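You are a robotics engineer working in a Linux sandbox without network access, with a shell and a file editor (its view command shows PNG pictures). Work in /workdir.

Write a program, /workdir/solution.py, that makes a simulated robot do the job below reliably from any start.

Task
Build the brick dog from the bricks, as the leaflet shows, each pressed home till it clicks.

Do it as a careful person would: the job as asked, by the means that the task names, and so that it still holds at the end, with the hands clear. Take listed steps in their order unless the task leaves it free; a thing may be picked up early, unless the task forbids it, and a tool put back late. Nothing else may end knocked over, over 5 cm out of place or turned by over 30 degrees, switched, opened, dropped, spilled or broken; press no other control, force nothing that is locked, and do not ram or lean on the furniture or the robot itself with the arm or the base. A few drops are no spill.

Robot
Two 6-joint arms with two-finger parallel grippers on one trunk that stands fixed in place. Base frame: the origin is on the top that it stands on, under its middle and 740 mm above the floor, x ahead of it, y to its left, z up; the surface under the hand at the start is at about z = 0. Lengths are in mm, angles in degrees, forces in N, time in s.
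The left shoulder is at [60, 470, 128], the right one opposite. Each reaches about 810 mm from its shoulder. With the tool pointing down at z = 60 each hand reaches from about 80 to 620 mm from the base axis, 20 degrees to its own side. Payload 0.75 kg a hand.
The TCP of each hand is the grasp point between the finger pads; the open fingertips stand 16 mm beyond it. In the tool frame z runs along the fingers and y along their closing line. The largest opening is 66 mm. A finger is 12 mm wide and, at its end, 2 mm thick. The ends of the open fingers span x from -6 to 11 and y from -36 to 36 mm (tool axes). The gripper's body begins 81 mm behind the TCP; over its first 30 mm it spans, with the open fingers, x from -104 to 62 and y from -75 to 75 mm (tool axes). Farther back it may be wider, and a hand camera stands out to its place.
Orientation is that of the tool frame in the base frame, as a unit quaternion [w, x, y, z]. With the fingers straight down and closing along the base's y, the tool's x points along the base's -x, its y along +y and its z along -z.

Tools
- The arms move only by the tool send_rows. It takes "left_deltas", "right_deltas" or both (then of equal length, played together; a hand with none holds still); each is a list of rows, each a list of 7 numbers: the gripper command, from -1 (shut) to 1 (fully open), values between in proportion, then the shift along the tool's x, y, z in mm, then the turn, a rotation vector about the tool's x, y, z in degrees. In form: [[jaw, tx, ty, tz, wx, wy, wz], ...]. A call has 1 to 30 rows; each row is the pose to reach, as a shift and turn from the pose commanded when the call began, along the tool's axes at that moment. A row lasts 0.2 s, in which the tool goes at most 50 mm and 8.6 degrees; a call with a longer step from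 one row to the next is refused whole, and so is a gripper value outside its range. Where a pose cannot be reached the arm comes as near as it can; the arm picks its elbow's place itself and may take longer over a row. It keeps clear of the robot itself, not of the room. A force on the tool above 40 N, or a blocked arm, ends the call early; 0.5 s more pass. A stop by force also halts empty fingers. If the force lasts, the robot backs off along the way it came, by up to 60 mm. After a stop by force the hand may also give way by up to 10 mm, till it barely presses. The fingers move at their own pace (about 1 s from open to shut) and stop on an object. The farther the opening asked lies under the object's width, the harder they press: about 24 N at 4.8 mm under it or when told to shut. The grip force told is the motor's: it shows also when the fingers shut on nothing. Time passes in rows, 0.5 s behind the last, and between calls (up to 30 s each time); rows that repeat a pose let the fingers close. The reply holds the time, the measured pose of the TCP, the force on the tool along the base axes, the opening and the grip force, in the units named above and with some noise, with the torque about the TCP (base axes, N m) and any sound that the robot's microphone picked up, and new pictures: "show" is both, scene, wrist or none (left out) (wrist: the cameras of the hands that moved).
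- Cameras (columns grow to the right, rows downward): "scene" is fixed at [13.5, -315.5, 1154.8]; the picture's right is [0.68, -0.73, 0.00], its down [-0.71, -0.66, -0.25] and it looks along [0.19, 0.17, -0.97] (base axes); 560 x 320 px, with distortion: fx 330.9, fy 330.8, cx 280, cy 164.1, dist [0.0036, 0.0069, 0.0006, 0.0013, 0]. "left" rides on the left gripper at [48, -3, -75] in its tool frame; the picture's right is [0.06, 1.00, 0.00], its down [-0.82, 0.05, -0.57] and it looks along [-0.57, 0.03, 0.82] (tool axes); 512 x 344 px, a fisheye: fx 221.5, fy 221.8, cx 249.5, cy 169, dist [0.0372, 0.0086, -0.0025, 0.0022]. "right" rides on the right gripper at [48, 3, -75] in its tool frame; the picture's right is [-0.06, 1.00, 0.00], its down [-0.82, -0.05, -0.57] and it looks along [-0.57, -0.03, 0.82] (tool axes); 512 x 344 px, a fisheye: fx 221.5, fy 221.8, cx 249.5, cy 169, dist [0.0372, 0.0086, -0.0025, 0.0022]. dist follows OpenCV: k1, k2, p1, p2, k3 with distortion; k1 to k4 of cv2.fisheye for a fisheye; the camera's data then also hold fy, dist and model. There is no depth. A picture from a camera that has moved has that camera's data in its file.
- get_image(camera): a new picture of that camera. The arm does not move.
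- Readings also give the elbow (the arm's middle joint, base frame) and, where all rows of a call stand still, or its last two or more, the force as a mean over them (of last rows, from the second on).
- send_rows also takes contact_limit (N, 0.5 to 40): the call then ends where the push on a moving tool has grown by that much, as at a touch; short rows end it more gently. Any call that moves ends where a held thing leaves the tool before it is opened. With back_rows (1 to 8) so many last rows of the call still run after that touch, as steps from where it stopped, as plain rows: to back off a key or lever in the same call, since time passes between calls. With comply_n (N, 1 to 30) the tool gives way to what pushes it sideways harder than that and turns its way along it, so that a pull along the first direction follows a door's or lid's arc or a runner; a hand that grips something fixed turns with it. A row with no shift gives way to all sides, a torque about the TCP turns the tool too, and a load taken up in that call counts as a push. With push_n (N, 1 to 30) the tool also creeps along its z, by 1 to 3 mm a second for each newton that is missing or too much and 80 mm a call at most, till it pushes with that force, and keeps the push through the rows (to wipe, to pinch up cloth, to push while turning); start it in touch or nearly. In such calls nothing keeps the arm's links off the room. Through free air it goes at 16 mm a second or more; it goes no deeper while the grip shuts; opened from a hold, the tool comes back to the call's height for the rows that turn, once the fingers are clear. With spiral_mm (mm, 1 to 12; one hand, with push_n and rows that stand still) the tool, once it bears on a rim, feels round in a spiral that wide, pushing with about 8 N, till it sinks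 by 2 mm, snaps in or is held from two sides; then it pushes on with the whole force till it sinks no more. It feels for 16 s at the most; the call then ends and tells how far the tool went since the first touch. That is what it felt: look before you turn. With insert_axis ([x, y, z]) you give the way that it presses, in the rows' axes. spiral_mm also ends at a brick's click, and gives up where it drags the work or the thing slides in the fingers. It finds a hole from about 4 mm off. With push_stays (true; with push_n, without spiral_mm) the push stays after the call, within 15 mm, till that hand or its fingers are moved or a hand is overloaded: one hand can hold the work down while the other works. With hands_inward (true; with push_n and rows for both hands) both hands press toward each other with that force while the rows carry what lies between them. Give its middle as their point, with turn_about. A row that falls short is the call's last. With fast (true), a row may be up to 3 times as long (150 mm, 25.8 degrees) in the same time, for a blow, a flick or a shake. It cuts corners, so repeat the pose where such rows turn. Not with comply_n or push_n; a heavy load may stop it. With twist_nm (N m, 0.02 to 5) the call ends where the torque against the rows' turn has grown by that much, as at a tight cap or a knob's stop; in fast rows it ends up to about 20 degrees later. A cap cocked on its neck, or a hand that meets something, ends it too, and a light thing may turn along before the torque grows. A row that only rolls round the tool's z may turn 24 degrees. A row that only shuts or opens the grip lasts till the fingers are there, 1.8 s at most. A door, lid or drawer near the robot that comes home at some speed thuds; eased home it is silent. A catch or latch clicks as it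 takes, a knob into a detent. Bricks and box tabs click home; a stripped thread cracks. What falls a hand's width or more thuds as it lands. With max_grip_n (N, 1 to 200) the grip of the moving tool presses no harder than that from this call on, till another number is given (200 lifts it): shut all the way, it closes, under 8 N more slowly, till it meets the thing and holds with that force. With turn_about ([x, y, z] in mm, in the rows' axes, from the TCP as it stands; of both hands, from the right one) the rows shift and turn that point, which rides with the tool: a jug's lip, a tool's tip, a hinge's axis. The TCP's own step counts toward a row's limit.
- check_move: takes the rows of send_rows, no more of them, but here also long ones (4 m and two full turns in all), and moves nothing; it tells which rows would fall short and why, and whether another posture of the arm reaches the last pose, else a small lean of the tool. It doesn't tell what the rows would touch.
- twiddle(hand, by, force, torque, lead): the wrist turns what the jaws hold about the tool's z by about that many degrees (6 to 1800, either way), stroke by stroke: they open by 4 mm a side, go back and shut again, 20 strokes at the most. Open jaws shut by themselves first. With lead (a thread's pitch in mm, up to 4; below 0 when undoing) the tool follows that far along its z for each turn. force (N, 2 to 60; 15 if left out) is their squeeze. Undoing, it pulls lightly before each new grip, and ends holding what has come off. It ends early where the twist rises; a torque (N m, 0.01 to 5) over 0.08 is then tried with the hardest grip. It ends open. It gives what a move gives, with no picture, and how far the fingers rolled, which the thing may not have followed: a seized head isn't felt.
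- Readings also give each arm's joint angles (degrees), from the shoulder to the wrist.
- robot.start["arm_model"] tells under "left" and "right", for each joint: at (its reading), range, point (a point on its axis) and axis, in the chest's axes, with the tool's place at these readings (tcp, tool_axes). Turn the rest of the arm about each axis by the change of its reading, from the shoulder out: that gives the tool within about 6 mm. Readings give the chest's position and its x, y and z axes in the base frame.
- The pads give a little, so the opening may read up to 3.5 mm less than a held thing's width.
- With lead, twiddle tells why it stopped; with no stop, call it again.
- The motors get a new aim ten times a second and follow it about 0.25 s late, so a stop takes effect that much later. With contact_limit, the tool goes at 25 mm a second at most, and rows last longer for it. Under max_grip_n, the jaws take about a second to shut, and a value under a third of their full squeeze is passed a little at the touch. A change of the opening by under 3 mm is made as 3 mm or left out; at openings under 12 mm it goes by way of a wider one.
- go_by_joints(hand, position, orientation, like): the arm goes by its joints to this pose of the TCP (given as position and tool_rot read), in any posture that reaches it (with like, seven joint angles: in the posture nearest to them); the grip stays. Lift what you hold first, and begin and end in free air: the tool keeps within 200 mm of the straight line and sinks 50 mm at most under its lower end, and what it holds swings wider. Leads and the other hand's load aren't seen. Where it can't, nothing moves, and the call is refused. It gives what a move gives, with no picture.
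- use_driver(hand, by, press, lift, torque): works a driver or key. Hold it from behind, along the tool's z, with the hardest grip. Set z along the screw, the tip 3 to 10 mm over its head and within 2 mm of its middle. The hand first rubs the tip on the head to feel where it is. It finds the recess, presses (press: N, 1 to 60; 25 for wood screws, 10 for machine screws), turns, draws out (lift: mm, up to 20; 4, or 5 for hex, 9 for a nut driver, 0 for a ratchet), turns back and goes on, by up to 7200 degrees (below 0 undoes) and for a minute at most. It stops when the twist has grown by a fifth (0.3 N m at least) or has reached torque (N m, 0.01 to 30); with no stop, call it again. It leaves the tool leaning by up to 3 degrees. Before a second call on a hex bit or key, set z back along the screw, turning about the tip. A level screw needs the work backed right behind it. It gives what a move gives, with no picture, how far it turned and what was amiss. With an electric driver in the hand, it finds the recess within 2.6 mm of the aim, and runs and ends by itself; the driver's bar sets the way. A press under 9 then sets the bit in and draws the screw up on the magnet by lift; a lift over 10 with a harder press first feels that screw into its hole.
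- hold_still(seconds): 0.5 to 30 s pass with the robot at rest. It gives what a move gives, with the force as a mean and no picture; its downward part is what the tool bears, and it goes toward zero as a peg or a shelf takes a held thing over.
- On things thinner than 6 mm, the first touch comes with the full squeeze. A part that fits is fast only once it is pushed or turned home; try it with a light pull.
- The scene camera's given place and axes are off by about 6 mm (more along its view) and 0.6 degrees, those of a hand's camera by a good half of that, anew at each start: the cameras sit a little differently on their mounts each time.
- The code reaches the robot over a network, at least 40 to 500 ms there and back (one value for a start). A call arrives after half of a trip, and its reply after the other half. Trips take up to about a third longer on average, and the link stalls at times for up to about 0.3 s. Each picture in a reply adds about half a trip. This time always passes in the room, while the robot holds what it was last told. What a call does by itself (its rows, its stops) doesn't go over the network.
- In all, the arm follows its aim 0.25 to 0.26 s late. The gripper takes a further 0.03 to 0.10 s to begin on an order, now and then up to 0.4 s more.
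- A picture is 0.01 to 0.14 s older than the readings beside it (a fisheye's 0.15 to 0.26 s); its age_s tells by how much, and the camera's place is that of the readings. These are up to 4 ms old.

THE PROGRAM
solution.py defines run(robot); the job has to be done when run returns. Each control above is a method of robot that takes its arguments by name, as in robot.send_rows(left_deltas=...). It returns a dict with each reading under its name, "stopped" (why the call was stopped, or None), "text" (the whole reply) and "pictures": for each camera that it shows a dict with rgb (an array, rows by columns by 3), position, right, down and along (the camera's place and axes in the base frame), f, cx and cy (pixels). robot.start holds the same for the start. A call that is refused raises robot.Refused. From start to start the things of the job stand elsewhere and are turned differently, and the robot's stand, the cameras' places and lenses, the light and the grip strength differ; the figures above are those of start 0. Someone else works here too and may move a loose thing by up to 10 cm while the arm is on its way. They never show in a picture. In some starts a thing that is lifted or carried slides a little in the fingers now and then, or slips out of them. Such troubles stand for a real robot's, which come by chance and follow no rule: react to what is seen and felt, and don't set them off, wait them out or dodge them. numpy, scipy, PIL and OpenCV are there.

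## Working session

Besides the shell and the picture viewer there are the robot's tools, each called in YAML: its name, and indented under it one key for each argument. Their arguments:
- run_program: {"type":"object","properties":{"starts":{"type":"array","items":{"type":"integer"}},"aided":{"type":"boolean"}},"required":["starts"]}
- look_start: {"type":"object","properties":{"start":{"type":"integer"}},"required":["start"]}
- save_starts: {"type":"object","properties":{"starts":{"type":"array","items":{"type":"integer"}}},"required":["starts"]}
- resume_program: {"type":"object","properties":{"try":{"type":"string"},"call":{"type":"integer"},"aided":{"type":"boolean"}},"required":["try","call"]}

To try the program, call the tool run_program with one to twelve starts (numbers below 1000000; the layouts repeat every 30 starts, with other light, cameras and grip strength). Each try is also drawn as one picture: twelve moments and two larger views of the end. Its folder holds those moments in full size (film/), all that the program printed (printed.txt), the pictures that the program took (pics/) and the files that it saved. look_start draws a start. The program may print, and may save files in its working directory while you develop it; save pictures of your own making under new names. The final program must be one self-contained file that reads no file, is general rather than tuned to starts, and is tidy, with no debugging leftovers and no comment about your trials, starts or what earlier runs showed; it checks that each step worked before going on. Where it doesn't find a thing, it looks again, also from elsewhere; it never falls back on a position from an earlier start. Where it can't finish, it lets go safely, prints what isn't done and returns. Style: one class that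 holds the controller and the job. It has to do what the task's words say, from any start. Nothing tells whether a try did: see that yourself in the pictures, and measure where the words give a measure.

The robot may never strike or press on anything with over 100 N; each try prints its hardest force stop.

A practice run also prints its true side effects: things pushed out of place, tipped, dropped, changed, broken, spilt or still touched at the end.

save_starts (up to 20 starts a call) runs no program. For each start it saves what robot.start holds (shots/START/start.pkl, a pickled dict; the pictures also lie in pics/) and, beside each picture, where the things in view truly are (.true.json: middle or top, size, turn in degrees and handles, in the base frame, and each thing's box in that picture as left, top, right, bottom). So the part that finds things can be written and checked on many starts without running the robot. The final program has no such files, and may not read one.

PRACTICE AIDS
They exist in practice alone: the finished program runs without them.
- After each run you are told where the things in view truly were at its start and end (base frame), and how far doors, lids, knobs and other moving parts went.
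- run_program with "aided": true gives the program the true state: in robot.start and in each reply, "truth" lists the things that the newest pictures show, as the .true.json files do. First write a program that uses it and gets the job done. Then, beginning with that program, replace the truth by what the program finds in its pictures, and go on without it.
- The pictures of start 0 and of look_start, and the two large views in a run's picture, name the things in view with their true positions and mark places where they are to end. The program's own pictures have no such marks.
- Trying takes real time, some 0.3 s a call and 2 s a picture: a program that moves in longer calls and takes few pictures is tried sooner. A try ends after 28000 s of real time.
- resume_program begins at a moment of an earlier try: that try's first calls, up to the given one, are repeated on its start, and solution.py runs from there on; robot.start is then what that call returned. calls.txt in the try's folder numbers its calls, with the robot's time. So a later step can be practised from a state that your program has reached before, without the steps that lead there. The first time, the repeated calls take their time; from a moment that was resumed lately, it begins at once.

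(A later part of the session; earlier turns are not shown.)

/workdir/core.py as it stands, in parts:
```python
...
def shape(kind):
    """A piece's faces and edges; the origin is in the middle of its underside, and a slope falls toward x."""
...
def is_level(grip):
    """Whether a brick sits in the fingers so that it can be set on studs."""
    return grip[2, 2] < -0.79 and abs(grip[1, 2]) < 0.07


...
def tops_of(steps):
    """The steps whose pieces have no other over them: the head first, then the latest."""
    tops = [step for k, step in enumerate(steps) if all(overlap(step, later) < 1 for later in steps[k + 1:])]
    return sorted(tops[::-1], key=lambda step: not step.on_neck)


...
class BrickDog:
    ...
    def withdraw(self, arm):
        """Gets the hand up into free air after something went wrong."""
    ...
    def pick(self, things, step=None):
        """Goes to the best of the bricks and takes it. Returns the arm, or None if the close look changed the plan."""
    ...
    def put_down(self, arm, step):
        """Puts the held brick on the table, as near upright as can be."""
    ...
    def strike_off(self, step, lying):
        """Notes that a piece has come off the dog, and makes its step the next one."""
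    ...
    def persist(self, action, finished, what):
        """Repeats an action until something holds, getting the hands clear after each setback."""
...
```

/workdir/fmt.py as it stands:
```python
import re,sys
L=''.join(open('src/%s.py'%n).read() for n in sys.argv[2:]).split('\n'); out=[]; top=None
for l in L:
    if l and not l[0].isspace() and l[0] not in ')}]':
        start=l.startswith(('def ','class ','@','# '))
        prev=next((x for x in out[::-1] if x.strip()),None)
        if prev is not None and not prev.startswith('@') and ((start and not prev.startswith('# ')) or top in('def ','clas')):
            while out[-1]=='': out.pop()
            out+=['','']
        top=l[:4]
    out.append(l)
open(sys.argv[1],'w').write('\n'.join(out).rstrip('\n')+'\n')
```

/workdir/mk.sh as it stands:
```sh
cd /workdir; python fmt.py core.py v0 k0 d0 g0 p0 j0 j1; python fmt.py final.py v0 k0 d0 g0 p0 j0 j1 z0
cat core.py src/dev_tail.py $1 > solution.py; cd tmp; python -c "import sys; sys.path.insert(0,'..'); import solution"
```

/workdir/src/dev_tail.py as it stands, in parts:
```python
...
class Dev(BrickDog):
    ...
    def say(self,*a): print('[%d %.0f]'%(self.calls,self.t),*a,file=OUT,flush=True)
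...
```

```bash
cd /workdir; grep -v DONE runs/046_start102/dev.txt | cut -c1-170 | tail -75
```

```text
[1143 2029] TOP PRESS 15 standing [-0.23 -0.03  1.56 -0.65 -1.08  0.04]
[1155 2048]   reply ['stopped in row 1 (right hand): the force on the tool passed its limit at 43 N (the readings are from after the stop); the commanded pose is now the 
[1156 2049]   press 9/0.0 15/0.0 15/0.1 19/0.1 32/0.1 36/0.1 2/0.0 -5/-0.1
[1160 2055] TOP PRESS 17 standing [ 0.61 -0.26 -1.17 -0.46 -0.45  0.6 ]
[1175 2085]   reply ['stopped in row 1 (right hand): the force on the tool passed its limit at 41 N (the readings are from after the stop); the commanded pose is now the 
[1176 2086]   press 10/0.1 15/0.1 25/0.1 31/0.1 37/0.1 0/0.1 -4/-0.1
[1180 2092] TOP PRESS 16 standing [ 0.35  0.4  -0.87  0.31 -0.43 -0.76]
[1187 2110]   reply ['heard: click']
[1188 2112] PULL OFF
[1188 2112] 8.621823762082863e-06 right (180, 0, 0, 0)
[1189 2117] TOP PRESS 16 standing [-0.09 -0.46  0.24 -1.2   0.7   0.08]
[1193 2125]   reply ['heard: pop']
[1193 2125] 1 -2.6 0.2765312391046848 2
[1194 2127] put down black slope 
[1195 2132]   reply ['heard: pop']
[1201 2143]   at [ 213.12 -275.42   60.17]
[1201 2143] OFF 16 3
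[1202 2149]   dog moved [ 149.1  -131.91  709.91] [ 152.27 -148.3    -8.35]
[1202 2149] TOP PRESS 14 standing [ 0.99 -0.91 -2.66  0.16  0.04  0.32]
[1216 2174]   reply ['stopped in row 1 (right hand): the force on the tool passed its limit at 42 N (the readings are from after the stop); the commanded pose is now the 
[1217 2174]   press 9/0.3 13/0.3 19/0.3 23/0.3 24/0.3 36/0.3 2/0.3 -4/0.1
[1222 2189] TOP PRESS 12 standing [ 0.33 -0.18  1.3  -0.44  0.22 -0.14]
[1233 2202]   reply ['stopped in row 1 (right hand): the force on the tool passed its limit at 41 N (the readings are from after the stop); the commanded pose is now the 
[1234 2203]   press 8/0.1 14/0.2 17/0.2 21/0.2 25/0.2 26/0.3 36/0.3 1/0.2 -1/-0.4
[1238 2210] TOP PRESS 7 standing [-1.01 -0.31 -2.33 -0.2   0.31 -0.12]
[1250 2227]   press 10/0.1 17/0.1 23/0.1 22/0.1 27/0.2 30/0.2 40/0.2 1/0.1
[1255 2242] TOP PRESS 2 standing [ 0.18 -0.15 -0.92 -0.52 -0.01  0.22]
[1269 2269]   reply ['stopped in row 1 (right hand): the force on the tool passed its limit at 44 N (the readings are from after the stop); the commanded pose is now the 
[1270 2269]   press 13/0.1 18/0.2 21/0.2 29/0.3 35/0.3 3/0.1 -3/-0.1
[1274 2277] TOP PRESS 15 standing [ 0.12  0.08  0.95 -0.34 -1.47  0.41]
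[1279 2286]   press 6/1.2 click 1/1.2
[1281 2290] TOP PRESS 17 standing [ 0.5  -0.35 -1.24 -0.52 -0.47  0.43]
[1292 2308]   reply ['stopped in row 1 (right hand): the force on the tool passed its limit at 42 N (the readings are from after the stop); the commanded pose is now the 
[1293 2309]   press 10/0.0 14/0.1 22/0.1 30/0.1 37/0.1 2/0.0 -5/-0.1
[1297 2315] TOP PRESS 16 standing None
[1297 2315] SETBACK the black slope has come off again
[1297 2315] look at [ 164.85 -180.67] 229
[1298 2319]   fallen? 24 [ 176.93 -189.99   18.51] [ 0.26 -0.96  0.07 18.31] 0.51 1.7
[1298 2319] look at [ 164.85 -180.67] 229
[1299 2326]   fallen? 1 [ 146.21 -199.14   37.37] [-0.72  0.65  0.23 32.76] 0.27 -0.8
[1299 2326] look at [ 164.85 -180.67] 229
[1301 2336]   fallen? 0
[1301 2336] CONFIRM [ 164.85 -180.67  144.26] [ 174.91 -188.26    0.52] [-0.03 -1.    0.05 -0.12] True 0.8 0.32 NO
[1301 2336] look at [ 164.5  -183.14] 170
[1302 2345]   fallen? 27 [ 208.81 -278.44   13.72] [ 1.   -0.    0.   16.22] 0.61 3.8
[1302 2345] look at [ 208.81 -278.44] 99
[1303 2351]   fallen? 12 [ 212.14 -277.19   10.08] [-0.   -0.    1.   -1.88] 0.66 5.5
[1303 2351] look at [ 208.81 -278.44] 99
[1304 2357]   fallen? 12 [ 211.6  -277.48   10.85] [-0.    0.    1.   -1.11] 0.65 5.7
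[1304 2357] look at [ 208.81 -278.44] 99
[1306 2367]   fallen? 6 [ 211.65 -277.82   10.73] [ 0.   -0.    1.   -1.22] 0.57 4.6
[1306 2367] CONFIRM [ 208.81 -278.44   13.72] [ 211.59 -277.48   10.8 ] [-0.    0.    1.   -1.16] False 7.2 0.62 
[1306 2367] plan black slope [ 210.37 -279.65 -120.07] right cost 0.0/0.0 (180, 0, 0, 0) 
[1321 2411]   lying aside 0.50 above 5.29 [-0.49  0.08  5.19  0.22  0.69 -0.05] F 1.1 n 2 m 0.61 0.53
[1326 2416]   press -0/2.1 5/2.1 7/3.6 6/5.0 click -1/5.0
```

View /workdir/runs/046_start102/film.png

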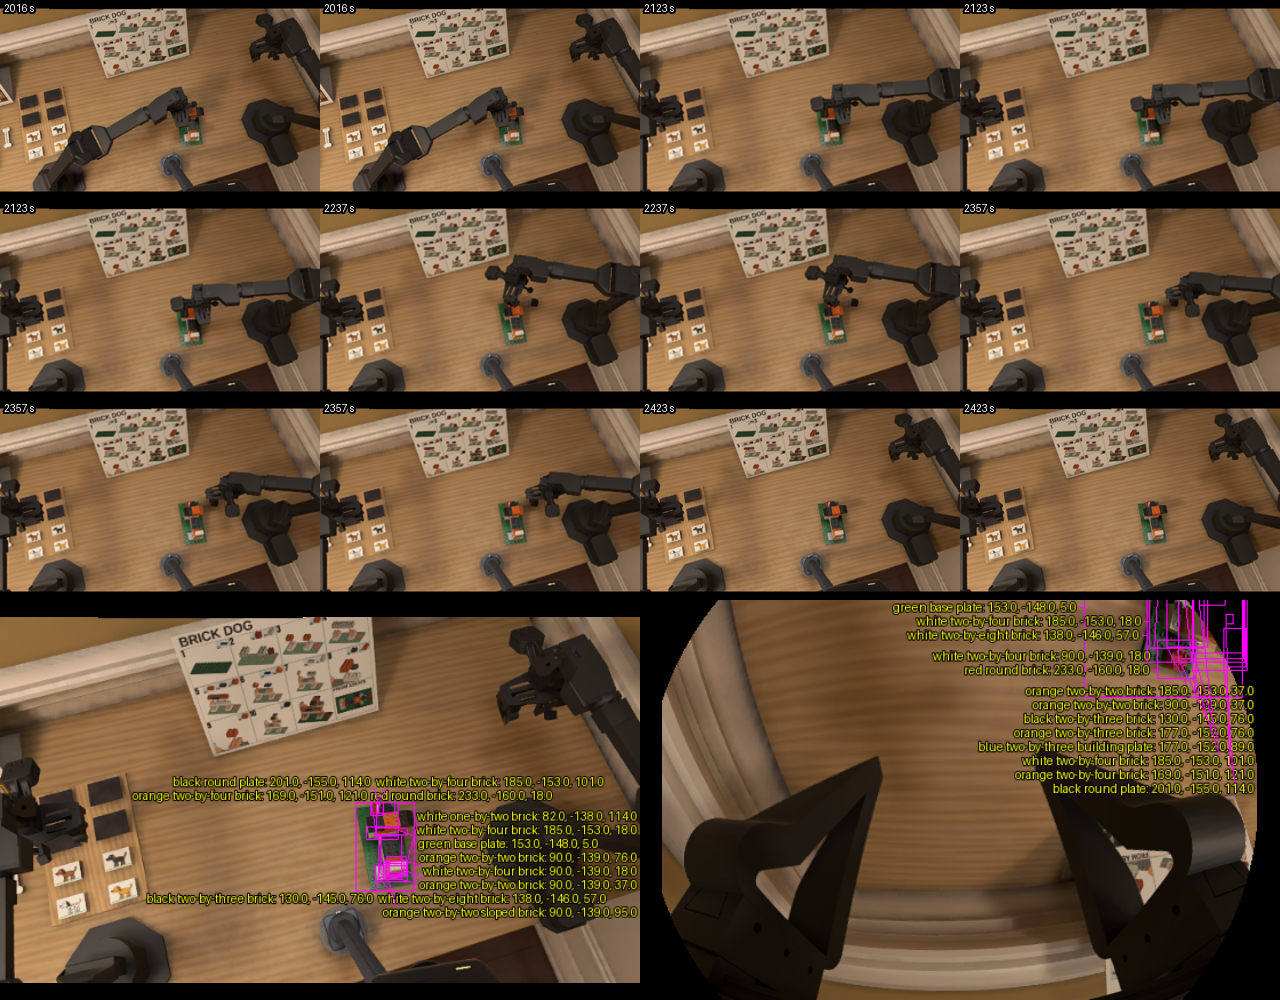

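```bash
cd /workdir; export OMP_NUM_THREADS=1 OPENBLAS_NUM_THREADS=1
cat > src/x_odd.py <<'E'
_grasps=grasps
def build(self):
    global grasps
    self.persist(self.find_dog, lambda: self.dog_seen, 'finding the plate')
    for thing in [t for t in self.loose if t.known and (shape(t.kind).form=='slope' or any(abs(w.key[1])>30 for w in _grasps(t.kind)))]:
        slope=shape(thing.kind).form=='slope'
        odd=lambda kind:[w for w in _grasps(kind) if (w.key[0]%180==90 and w.key[1]==0 if slope else abs(w.key[1])>30)]
        step=next(s for s in self.steps if s.kind==thing.kind)
        for _ in range(3):
            try:
                grasps=odd; arm=self.pick([thing]); grasps=_grasps
                if arm:
                    self.say('HELD',thing.kind,arm.width,arm.grip[2,:3],arm.grip[:3,3],round(thing.match,2),is_level(arm.grip))
                    self.put_down(arm,step); self.say('PUT',self.fallen and 'FALLEN'); self.fallen=None; break
            except Setback as e:
                grasps=_grasps; self.say('SETBACK',e)
                for a in self.arms: self.withdraw(a)
                if not any(thing is t for t in self.loose): break
        grasps=_grasps
        for a in self.arms:
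            if a.held: self.put_down(a,step)
Dev.build=build
E
sh mk.sh src/x_odd.py
```

```text
(no output)
```

run_program:
  starts: [100,104,109,113]

```text
start 100: the program ran to its end; ended at 509 s after 200 calls; force stops 0; side effects: none; picture: runs/047_start100/film.png
truly, at the start (base frame, mm): green base plate middle [321.0, -122.0, 5.0], turned -91.0 degrees; white two-by-four brick middle [342.0, -431.0, 12.0], turned 56.0 degrees; white two-by-four brick middle [190.0, -174.0, 12.0], turned 116.0 degrees; red round brick middle [428.0, -290.0, 12.0], turned 10.0 degrees; orange two-by-two brick middle [383.0, -353.0, 12.0], turned -171.0 degrees; orange two-by-two brick middle [442.0, -183.0, 12.0], turned 27.0 degrees; white two-by-eight brick middle [473.0, 145.0, 12.0], turned -80.0 degrees; orange two-by-two brick middle [407.0, -54.0, 12.0], turned -79.0 degrees; black two-by-three brick middle [252.0, 95.0, 12.0], turned 142.0 degrees; orange two-by-three brick middle [354.0, 80.0, 12.0], turned -176.0 degrees; orange two-by-two sloped brick middle [481.0, 273.0, 12.0], turned 120.0 degrees; blue two-by-three building plate middle [352.0, -530.0, 5.0], turned 155.0 degrees; white one-by-two brick middle [385.0, 320.0, 12.0], turned 83.0 degrees; white two-by-four brick middle [188.0, -550.0, 12.0], turned -59.0 degrees; orange two-by-four brick middle [189.0, -78.0, 12.0], turned -69.0 degrees; black round plate middle [466.0, -461.0, 5.0], turned -172.0 degrees
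truly, at the end (base frame, mm): green base plate middle [321.0, -122.0, 5.0], turned -91.0 degrees; white two-by-four brick middle [328.0, -436.0, 12.0], turned 0.0 degrees; white two-by-four brick middle [188.0, -197.0, 12.0], turned 60.0 degrees; red round brick middle [428.0, -290.0, 12.0], turned 10.0 degrees; orange two-by-two brick middle [383.0, -353.0, 12.0], turned -171.0 degrees; orange two-by-two brick middle [442.0, -183.0, 12.0], turned 27.0 degrees; white two-by-eight brick middle [203.0, 105.0, 12.0], turned -150.0 degrees; orange two-by-two brick middle [407.0, -54.0, 12.0], turned -79.0 degrees; black two-by-three brick middle [126.0, 36.0, 12.0], turned 115.0 degrees; orange two-by-three brick middle [207.0, 39.0, 12.0], turned 90.0 degrees; orange two-by-two sloped brick middle [265.0, 6.0, 12.0], turned 31.0 degrees; blue two-by-three building plate middle [247.0, -276.0, 5.0], turned -120.0 degrees; white one-by-two brick middle [206.0, -56.0, 12.0], turned 150.0 degrees; white two-by-four brick middle [267.0, -355.0, 12.0], turned 31.0 degrees; orange two-by-four brick middle [107.0, -157.0, 12.0], turned -90.0 degrees; black round plate middle [466.0, -461.0, 5.0], turned -172.0 degrees
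The dog is built, and every piece has clicked home.
parts 0 joints 0 clicks 0 unheard [] t 509.1 cpu 39

start 104: the program ran to its end; ended at 614 s after 220 calls; force stops 0; side effects: none; picture: runs/047_start104/film.png
truly, at the start (base frame, mm): green base plate middle [153.0, 16.0, 5.0], turned 92.0 degrees; white two-by-four brick middle [425.0, 102.0, 12.0], turned 116.0 degrees; white two-by-four brick middle [317.0, -322.0, 12.0], turned -69.0 degrees; red round brick middle [403.0, -276.0, 12.0], turned 140.0 degrees; orange two-by-two brick middle [509.0, -354.0, 12.0], turned 109.0 degrees; orange two-by-two brick middle [243.0, -113.0, 12.0], turned 137.0 degrees; white two-by-eight brick middle [391.0, -41.0, 12.0], turned 155.0 degrees; orange two-by-two brick middle [318.0, -169.0, 12.0], turned -82.0 degrees; black two-by-three brick middle [431.0, 215.0, 12.0], turned -170.0 degrees; orange two-by-three brick middle [232.0, 383.0, 12.0], turned -4.0 degrees; orange two-by-two sloped brick middle [87.0, 337.0, 12.0], turned 34.0 degrees; blue two-by-three building plate middle [191.0, -312.0, 5.0], turned 48.0 degrees; white one-by-two brick middle [283.0, 149.0, 12.0], turned 58.0 degrees; white two-by-four brick middle [269.0, 2.0, 12.0], turned -138.0 degrees; orange two-by-four brick middle [215.0, 183.0, 12.0], turned 81.0 degrees; black round plate middle [243.0, -192.0, 5.0], turned 164.0 degrees
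truly, at the end (base frame, mm): green base plate middle [153.0, 16.0, 5.0], turned 92.0 degrees; white two-by-four brick middle [287.0, -4.0, 12.0], turned 89.0 degrees; white two-by-four brick middle [305.0, -326.0, 12.0], turned -145.0 degrees; red round brick middle [403.0, -276.0, 12.0], turned 140.0 degrees; orange two-by-two brick middle [509.0, -354.0, 12.0], turned 109.0 degrees; orange two-by-two brick middle [243.0, -113.0, 12.0], turned 137.0 degrees; white two-by-eight brick middle [417.0, -11.0, 12.0], turned 36.0 degrees; orange two-by-two brick middle [318.0, -169.0, 12.0], turned -82.0 degrees; black two-by-three brick middle [248.0, 94.0, 19.0], turned -117.0 degrees; orange two-by-three brick middle [89.0, 154.0, 12.0], turned -91.0 degrees; orange two-by-two sloped brick middle [168.0, -144.0, 12.0], turned 149.0 degrees; blue two-by-three building plate middle [89.0, -144.0, 5.0], turned 90.0 degrees; white one-by-two brick middle [345.0, 53.0, 12.0], turned 179.0 degrees; white two-by-four brick middle [406.0, -144.0, 12.0], turned -120.0 degrees; orange two-by-four brick middle [403.0, 135.0, 12.0], turned -152.0 degrees; black round plate middle [243.0, -192.0, 5.0], turned 164.0 degrees
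The dog is built, and every piece has clicked home.
parts 0 joints 0 clicks 0 unheard [] t 614.2 cpu 49

start 109: the program ran to its end; ended at 377 s after 127 calls; force stops 0; side effects: beagle is still touched; picture: runs/047_start109/film.png
truly, at the start (base frame, mm): green base plate middle [159.0, -145.0, 5.0], turned -10.0 degrees; white two-by-four brick middle [280.0, -295.0, 12.0], turned -129.0 degrees; white two-by-four brick middle [461.0, -394.0, 12.0], turned 32.0 degrees; red round brick middle [368.0, -279.0, 12.0], turned 62.0 degrees; orange two-by-two brick middle [428.0, -45.0, 12.0], turned 109.0 degrees; orange two-by-two brick middle [221.0, -428.0, 12.0], turned 52.0 degrees; white two-by-eight brick middle [502.0, 124.0, 12.0], turned 34.0 degrees; orange two-by-two brick middle [384.0, -170.0, 12.0], turned 150.0 degrees; black two-by-three brick middle [361.0, -50.0, 12.0], turned 140.0 degrees; orange two-by-three brick middle [418.0, 23.0, 12.0], turned 170.0 degrees; orange two-by-two sloped brick middle [283.0, 39.0, 12.0], turned 12.0 degrees; blue two-by-three building plate middle [288.0, -499.0, 5.0], turned 43.0 degrees; white one-by-two brick middle [333.0, 86.0, 12.0], turned -120.0 degrees; white two-by-four brick middle [471.0, -513.0, 12.0], turned 51.0 degrees; orange two-by-four brick middle [112.0, 196.0, 12.0], turned 36.0 degrees; black round plate middle [471.0, -270.0, 5.0], turned 48.0 degrees
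truly, at the end (base frame, mm): green base plate middle [159.0, -145.0, 5.0], turned -10.0 degrees; white two-by-four brick middle [268.0, -300.0, 12.0], turned -151.0 degrees; white two-by-four brick middle [427.0, -400.0, 12.0], turned 1.0 degrees; red round brick middle [368.0, -279.0, 12.0], turned 62.0 degrees; orange two-by-two brick middle [428.0, -45.0, 12.0], turned 109.0 degrees; orange two-by-two brick middle [221.0, -428.0, 12.0], turned 52.0 degrees; white two-by-eight brick middle [94.0, 106.0, 104.0], turned 83.0 degrees; orange two-by-two brick middle [384.0, -170.0, 12.0], turned 150.0 degrees; black two-by-three brick middle [329.0, -394.0, 12.0], turned 11.0 degrees; orange two-by-three brick middle [134.0, -19.0, 12.0], turned 90.0 degrees; orange two-by-two sloped brick middle [267.0, 108.0, 12.0], turned 8.0 degrees; blue two-by-three building plate middle [307.0, -479.0, 5.0], turned -1.0 degrees; white one-by-two brick middle [211.0, -3.0, 12.0], turned -61.0 degrees; white two-by-four brick middle [471.0, -513.0, 12.0], turned 51.0 degrees; orange two-by-four brick middle [112.0, 196.0, 12.0], turned 36.0 degrees; black round plate middle [471.0, -270.0, 5.0], turned 48.0 degrees
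parts 0 joints 0 clicks 0 unheard [] t 376.4 cpu 39

start 113: the program ran to its end; ended at 534 s after 191 calls; force stops 1, the hardest at 40 N; side effects: none; picture: runs/047_start113/film.png
truly, at the start (base frame, mm): green base plate middle [320.0, -101.0, 5.0], turned -89.0 degrees; white two-by-four brick middle [378.0, -343.0, 12.0], turned 14.0 degrees; white two-by-four brick middle [426.0, -266.0, 12.0], turned -107.0 degrees; red round brick middle [207.0, -206.0, 12.0], turned -4.0 degrees; orange two-by-two brick middle [212.0, -120.0, 12.0], turned 14.0 degrees; orange two-by-two brick middle [235.0, -425.0, 12.0], turned -178.0 degrees; white two-by-eight brick middle [275.0, 75.0, 12.0], turned -138.0 degrees; orange two-by-two brick middle [420.0, -8.0, 12.0], turned 99.0 degrees; black two-by-three brick middle [372.0, 157.0, 12.0], turned -94.0 degrees; orange two-by-three brick middle [379.0, 57.0, 12.0], turned -67.0 degrees; orange two-by-two sloped brick middle [359.0, 231.0, 12.0], turned -39.0 degrees; blue two-by-three building plate middle [294.0, -530.0, 5.0], turned 138.0 degrees; white one-by-two brick middle [191.0, 297.0, 12.0], turned 81.0 degrees; white two-by-four brick middle [263.0, -318.0, 12.0], turned 140.0 degrees; orange two-by-four brick middle [292.0, 190.0, 12.0], turned 93.0 degrees; black round plate middle [428.0, -177.0, 5.0], turned -78.0 degrees
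truly, at the end (base frame, mm): green base plate middle [320.0, -101.0, 5.0], turned -89.0 degrees; white two-by-four brick middle [365.0, -359.0, 12.0], turned 1.0 degrees; white two-by-four brick middle [423.0, -277.0, 12.0], turned -151.0 degrees; red round brick middle [207.0, -206.0, 12.0], turned -4.0 degrees; orange two-by-two brick middle [212.0, -120.0, 12.0], turned 14.0 degrees; orange two-by-two brick middle [235.0, -425.0, 12.0], turned -178.0 degrees; white two-by-eight brick middle [283.0, 51.0, 12.0], turned -150.0 degrees; orange two-by-two brick middle [420.0, -8.0, 12.0], turned 99.0 degrees; black two-by-three brick middle [205.0, -32.0, 12.0], turned -150.0 degrees; orange two-by-three brick middle [164.0, 87.0, 12.0], turned -30.0 degrees; orange two-by-two sloped brick middle [189.0, 21.0, 12.0], turned 120.0 degrees; blue two-by-three building plate middle [323.0, -475.0, 5.0], turned 180.0 degrees; white one-by-two brick middle [247.0, 120.0, 12.0], turned 150.0 degrees; white two-by-four brick middle [268.0, -318.0, 12.0], turned -149.0 degrees; orange two-by-four brick middle [102.0, -77.0, 12.0], turned 62.0 degrees; black round plate middle [428.0, -177.0, 5.0], turned -78.0 degrees
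The dog is built, and every piece has clicked home.
parts 0 joints 0 clicks 0 unheard [] t 533.6 cpu 46
```

```bash
cd /workdir; ls runs | tail -20; grep -E "HELD|PUT|SETBACK|grip|Trace|Error" runs/047_*/dev.txt | cut -c1-200 | head -80
```

```text
042_start98
043_start102
043_start103
043_start104
043_start105
043_start106
043_start108
043_start109
043_start110
043_start111
043_start112
043_start113
043_start99
044_start102
045_start102
046_start102
047_start100
047_start104
047_start109
047_start113
runs/047_start100/dev.txt:[34 93]   grip 0.70 370 [-1.17 -0.03 -0.37  0.12 -0.61 -1.34]
runs/047_start100/dev.txt:[34 93] HELD white 2x4 30.6 [-0.01  0.   -1.  ] [ 1.34 -0.03 22.91] 0.7 True
runs/047_start100/dev.txt:[39 104] PUT None
runs/047_start100/dev.txt:[47 124]   grip 0.59 244 [ 7.73 -0.04  3.48  0.07 58.98 -0.13]
runs/047_start100/dev.txt:[47 124] HELD black 2x3 30.6 [ 0.86  0.   -0.52] [ 9.51 -0.04 26.68] 0.59 False
runs/047_start100/dev.txt:[48 129]   grip 0.60 237 [-0.35  0.16  1.36 -0.27  0.28  0.24]
runs/047_start100/dev.txt:[52 137] PUT FALLEN
runs/047_start100/dev.txt:[61 161]   grip 0.41 296 [-5.34  0.06 -0.79  0.13 -0.28  0.28]
runs/047_start100/dev.txt:[61 161] HELD orange 2x3 31.0 [-0.  0. -1.] [-3.11  0.06 21.44] 0.41 True
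runs/047_start100/dev.txt:[62 165]   grip 0.41 296 [-0.26 -0.09 -0.11  0.07 -0.57  0.09]
runs/047_start100/dev.txt:[68 179] PUT None
runs/047_start100/dev.txt:[75 196] HELD black slope 30.6 [-0. -0. -1.] [ 2.93  0.03 17.79] 0.71 True
runs/047_start100/dev.txt:[76 201]   grip 0.63 174 [ 0.1  -0.03  3.9  -0.88 -0.32  0.17]
runs/047_start100/dev.txt:[80 210] PUT None
runs/047_start100/dev.txt:[89 234]   grip 0.73 370 [-0.22 -0.24 -0.21  0.26 -0.47 -3.37]
runs/047_start100/dev.txt:[89 234] HELD white 2x4 31.0 [ 0.01 -0.   -1.  ] [ 3.31 -0.24 23.92] 0.73 True
runs/047_start100/dev.txt:[94 245] PUT None
runs/047_start100/dev.txt:[102 267]   grip 0.55 541 [ 2.23  0.07 -0.88 -0.13  0.46 -3.34]
runs/047_start100/dev.txt:[102 267] HELD white 2x8 31.0 [ 0.01 -0.   -1.  ] [ 4.63  0.07 22.74] 0.55 True
runs/047_start100/dev.txt:[107 284] SETBACK something lies under the white 2x8
runs/047_start100/dev.txt:[108 288]   grip 0.70 544 [ 2.94  0.08  0.99  0.23 14.54  3.18]
runs/047_start100/dev.txt:[120 318] HELD black slope 30.6 [ 0. -0. -1.] [ 2.23  0.09 17.44] 0.73 True
runs/047_start100/dev.txt:[125 329] PUT None
runs/047_start100/dev.txt:[133 352]   grip 0.72 370 [ 1.17 -0.21 -0.37  0.12 -0.52 -3.86]
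runs/047_start100/dev.txt:[133 352] HELD orange 2x4 31.0 [ 0.01 -0.   -1.  ] [ 3.8  -0.21 22.69] 0.72 True
runs/047_start100/dev.txt:[138 364] PUT None
runs/047_start100/dev.txt:[154 389]   grip 0.65 374 [ 0.25 -0.14 -0.06  0.05 -0.91  3.57]
runs/047_start100/dev.txt:[154 389] HELD white 2x4 31.0 [-0.15  0.   -0.99] [ 1.44 -0.14 23.43] 0.65 True
runs/047_start100/dev.txt:[160 405] PUT None
runs/047_start100/dev.txt:[167 422]   grip 0.67 281 [ 0.9  -0.06 -0.16  0.13 -0.56  1.41]
runs/047_start100/dev.txt:[167 422] HELD blue plate 31.0 [-0.01  0.   -1.  ] [ 3.73 -0.06 18.32] 0.67 True
runs/047_start100/dev.txt:[172 435] PUT None
runs/047_start100/dev.txt:[180 456]   grip 0.69 132 [ 4.11  0.03 -0.2  -0.    0.03 -0.25]
runs/047_start100/dev.txt:[180 456] HELD white 1x2 15.5 [-0. -0. -1.] [ 6.36  0.03 22.4 ] 0.69 True
runs/047_start100/dev.txt:[186 471] PUT None
runs/047_start100/dev.txt:[193 489] HELD orange slope 30.6 [ 0.  0. -1.] [ 2.59  0.03 17.45] 0.72 True
runs/047_start100/dev.txt:[198 502] PUT None
runs/047_start104/dev.txt:[34 100]   grip 0.23 368 [-0.47 -0.87  0.16  0.07  0.6  -0.52]
runs/047_start104/dev.txt:[34 100] HELD white 2x4 32.1 [-0.01 -0.   -1.  ] [ 2.   -0.87 22.63] 0.23 True
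runs/047_start104/dev.txt:[35 105]   grip 0.21 364 [-0.03  0.22 -0.04  0.02 -0.65 -0.81]
runs/047_start104/dev.txt:[39 115] PUT FALLEN
runs/047_start104/dev.txt:[47 138]   grip 0.62 136 [ 6.99  0.1  -0.49 -0.03  0.81 -0.56]
runs/047_start104/dev.txt:[47 138] HELD white 1x2 14.7 [-0.   -0.01 -1.  ] [ 8.85  0.1  22.04] 0.62 True
runs/047_start104/dev.txt:[52 152] PUT None
runs/047_start104/dev.txt:[59 171] HELD black slope 30.7 [-0.   -0.01 -1.  ] [ 0.98  0.12 18.21] 0.6 True
runs/047_start104/dev.txt:[64 184] PUT None
runs/047_start104/dev.txt:[66 193] SETBACK there is no way to grasp the orange 2x2
runs/047_start104/dev.txt:[67 197] SETBACK there is no way to grasp the orange 2x2
runs/047_start104/dev.txt:[68 201] SETBACK there is no way to grasp the orange 2x2
runs/047_start104/dev.txt:[79 223]   grip 0.65 265 [-5.46 -0.12  0.75 -0.27 -0.39 -0.34]
runs/047_start104/dev.txt:[79 223] HELD blue plate 30.7 [-0.01 -0.   -1.  ] [-3.11 -0.12 18.14] 0.65 True
runs/047_start104/dev.txt:[84 237] PUT None
runs/047_start104/dev.txt:[91 256]   grip 0.24 534 [ 5.93 -0.11 -1.74 -0.27 12.61 -2.1 ]
runs/047_start104/dev.txt:[91 256] HELD white 2x8 31.9 [-0.22  0.01 -0.98] [ 9.03 -0.11 22.02] 0.24 True
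runs/047_start104/dev.txt:[92 263]   grip 0.25 538 [ 0.45 -0.05 -0.1   0.27  0.3   0.1 ]
runs/047_start104/dev.txt:[97 277] PUT FALLEN
runs/047_start104/dev.txt:[104 296]   grip 0.24 333 [ -4.41  -0.01  -0.41  -0.28 -17.18   2.58]
runs/047_start104/dev.txt:[104 296] HELD white 2x4 31.9 [-0.3  -0.01 -0.96] [-0.36 -0.01 22.31] 0.24 True
runs/047_start104/dev.txt:[105 302]   grip 0.60 368 [ 4.81  0.16  0.35 -0.68 16.69  3.81]
runs/047_start104/dev.txt:[109 312] PUT None
runs/047_start104/dev.txt:[117 337]   grip 0.30 370 [ 0.55  0.11  0.21  1.03 -0.11 -4.22]
runs/047_start104/dev.txt:[117 337] HELD white 2x4 31.9 [-0.    0.02 -1.  ] [ 3.16  0.11 24.89] 0.3 True
runs/047_start104/dev.txt:[118 342]   grip 0.64 370 [ 0.18 -0.27 -0.19 -0.95  0.18 -2.29]
runs/047_start104/dev.txt:[122 352] PUT None
runs/047_start104/dev.txt:[129 371]   grip 0.38 261 [ 3.09  0.36 -2.12  0.11 53.02  0.06]
runs/047_start104/dev.txt:[129 371] HELD orange 2x4 32.1 [-0.8 -0.  -0.6] [ 5.34  0.36 22.22] 0.38 False
runs/047_start104/dev.txt:[131 381]   grip 0.28 291 [ 0.03 -0.4  -0.23 -0.2   0.03 -0.11]
runs/047_start104/dev.txt:[137 399] PUT FALLEN
runs/047_start104/dev.txt:[153 423]   grip 0.60 263 [ 8.42  0.06 -1.1  -0.11 -0.11 -0.05]
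runs/047_start104/dev.txt:[153 423] HELD orange 2x3 30.7 [-0. -0. -1.] [10.83  0.06 22.37] 0.6 True
runs/047_start104/dev.txt:[158 440] SETBACK something lies under the orange 2x3
runs/047_start104/dev.txt:[159 446]   grip 0.51 266 [ 2.09  0.35 -7.96 -1.07 37.65 -0.01]
runs/047_start104/dev.txt:[172 485]   grip 0.57 247 [ 1.71  0.45  3.4  -1.14 54.39  0.69]
runs/047_start104/dev.txt:[172 485] HELD black 2x3 30.8 [-0.81  0.01 -0.58] [ 4.42  0.45 26.51] 0.57 False
runs/047_start104/dev.txt:[174 495]   grip 0.58 248 [-2.86 -0.02 -3.02  0.45 -2.24  0.08]
runs/047_start104/dev.txt:[178 508] SETBACK something lies under the black 2x3
runs/047_start104/dev.txt:[179 512]   grip 0.43 246 [-6.84 -0.97 10.27  0.11  0.34  0.04]
runs/047_start104/dev.txt:[193 550] HELD black slope 30.7 [ 0.01  0.01 -1.  ] [ 2.05  0.17 18.3 ] 0.63 True
runs/047_start104/dev.txt:[199 568] PUT FALLEN
runs/047_start104/dev.txt:[212 589] HELD orange slope 30.7 [ 0.    0.29 -0.96] [ 0.58 -0.06 18.96] 0.62 True
```

```bash
cd /workdir; cat src/x_odd.py; cat mk.sh; wc -l src/*.py
```

```text
_grasps=grasps
def build(self):
    global grasps
    self.persist(self.find_dog, lambda: self.dog_seen, 'finding the plate')
    for thing in [t for t in self.loose if t.known and (shape(t.kind).form=='slope' or any(abs(w.key[1])>30 for w in _grasps(t.kind)))]:
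        slope=shape(thing.kind).form=='slope'
        odd=lambda kind:[w for w in _grasps(kind) if (w.key[0]%180==90 and w.key[1]==0 if slope else abs(w.key[1])>30)]
        step=next(s for s in self.steps if s.kind==thing.kind)
        for _ in range(3):
            try:
                grasps=odd; arm=self.pick([thing]); grasps=_grasps
                if arm:
                    self.say('HELD',thing.kind,arm.width,arm.grip[2,:3],arm.grip[:3,3],round(thing.match,2),is_level(arm.grip))
                    self.put_down(arm,step); self.say('PUT',self.fallen and 'FALLEN'); self.fallen=None; break
            except Setback as e:
                grasps=_grasps; self.say('SETBACK',e)
                for a in self.arms: self.withdraw(a)
                if not any(thing is t for t in self.loose): break
        grasps=_grasps
        for a in self.arms:
            if a.held: self.put_down(a,step)
Dev.build=build
cd /workdir; python fmt.py core.py v0 k0 d0 g0 p0 j0 j1; python fmt.py final.py v0 k0 d0 g0 p0 j0 j1 z0
cat core.py src/dev_tail.py $1 > solution.py; cd tmp; python -c "import sys; sys.path.insert(0,'..'); import solution"
   165 src/c0.py
   254 src/d0.py
   118 src/dev_tail.py
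    27 src/e0.py
    29 src/e1.py
   162 src/g0.py
   482 src/j0.py
   687 src/j1.py
    57 src/k0.py
    58 src/p0.py
    26 src/probe_tail.py
    23 src/r1.py
    11 src/r2.py
    38 src/r3.py
    20 src/r4.py
     8 src/r5.py
    38 src/r6.py
   383 src/v0.py
    33 src/x_drop.py
     7 src/x_ears.py
    22 src/x_odd.py
    20 src/x_probe.py
    19 src/x_pull.py
    29 src/x_state.py
    16 src/x_top.py
     3 src/z0.py
  2735 total
```

```bash
cd /workdir; grep -E "HELD|PUT|SETBACK|Trace|Error" runs/047_start109/dev.txt runs/047_start113/dev.txt | cut -c1-170 | head -80; tail -30 runs/047_start109/printed.txt | cut -c1-200
```

```text
runs/047_start109/dev.txt:[34 102] HELD black 2x3 30.7 [-0.79  0.01 -0.62] [ 1.59 -0.04 23.2 ] 0.66 False
runs/047_start109/dev.txt:[39 118] PUT FALLEN
runs/047_start109/dev.txt:[47 140] HELD white 1x2 14.7 [ 0. -0. -1.] [ 5.03 -0.06 22.13] 0.62 True
runs/047_start109/dev.txt:[54 159] PUT None
runs/047_start109/dev.txt:[63 183] HELD white 2x4 32.0 [-0.2   0.01 -0.98] [-4.36 -0.01 20.36] 0.27 True
runs/047_start109/dev.txt:[68 198] PUT None
runs/047_start109/dev.txt:[80 233] HELD blue plate 30.7 [ 0.  0. -1.] [ 3.75 -0.13 17.95] 0.6 True
runs/047_start109/dev.txt:[85 245] PUT None
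runs/047_start109/dev.txt:[93 268] HELD orange 2x3 30.9 [ 0.14 -0.   -0.99] [-0.77  0.13 22.6 ] 0.33 True
runs/047_start109/dev.txt:[94 272] SETBACK the place on the table is not free
runs/047_start109/dev.txt:[110 321] HELD white 2x4 32.0 [-0.01 -0.03 -1.  ] [ 5.64  0.63 22.56] 0.33 True
runs/047_start109/dev.txt:[115 335] PUT FALLEN
runs/047_start109/dev.txt:[123 359] HELD white 2x8 32.0 [-0.25 -0.02 -0.97] [ 6.58 -0.53 20.33] 0.19 True
runs/047_start109/dev.txt:[125 368] SETBACK the place on the table is not free
runs/047_start109/dev.txt:[127 376] Traceback (most recent call last):
runs/047_start113/dev.txt:[34 94] HELD white 2x4 31.9 [-0.01  0.   -1.  ] [ 3.36  0.16 23.1 ] 0.66 True
runs/047_start113/dev.txt:[39 107] PUT None
runs/047_start113/dev.txt:[47 128] HELD black 2x3 31.0 [-0.8  -0.01 -0.6 ] [ 1.63 -0.27 24.83] 0.64 False
runs/047_start113/dev.txt:[55 153] PUT None
runs/047_start113/dev.txt:[65 181] HELD white 2x4 31.6 [-0.36 -0.   -0.93] [-5.51 -0.56 22.84] 0.25 True
runs/047_start113/dev.txt:[70 196] PUT None
runs/047_start113/dev.txt:[78 217] HELD orange 2x3 30.7 [-0.01  0.   -1.  ] [-2.99  0.12 22.14] 0.37 True
runs/047_start113/dev.txt:[79 222] SETBACK the place on the table is not free
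runs/047_start113/dev.txt:[97 277] HELD orange slope 30.7 [-0. -0. -1.] [ 1.85  0.11 18.4 ] 0.56 True
runs/047_start113/dev.txt:[103 295] PUT None
runs/047_start113/dev.txt:[110 315] HELD orange 2x4 30.7 [ 0.01  0.   -1.  ] [ 5.59  0.06 22.79] 0.58 True
runs/047_start113/dev.txt:[115 329] PUT None
runs/047_start113/dev.txt:[122 347] HELD white 2x8 31.9 [-0.23 -0.02 -0.97] [10.06 -0.54 19.06] 0.26 True
runs/047_start113/dev.txt:[129 369] PUT FALLEN
runs/047_start113/dev.txt:[138 394] HELD white 2x4 31.9 [-0.    0.01 -1.  ] [ 3.76 -0.24 23.16] 0.66 True
runs/047_start113/dev.txt:[143 406] PUT None
runs/047_start113/dev.txt:[150 424] HELD blue plate 30.7 [ 0.  0. -1.] [ 1.27 -0.   18.  ] 0.67 True
runs/047_start113/dev.txt:[155 436] PUT None
runs/047_start113/dev.txt:[166 466] HELD black slope 30.7 [-0.  0. -1.] [ 3.52  0.07 18.64] 0.58 True
runs/047_start113/dev.txt:[170 478] SETBACK a move was stopped
runs/047_start113/dev.txt:[185 514] HELD white 1x2 14.6 [ 0.   -0.01 -1.  ] [ 4.79  0.13 22.9 ] 0.66 True
runs/047_start113/dev.txt:[190 529] PUT None
parts 0 joints 0 clicks 0 unheard [] t 376.4 cpu 39
```

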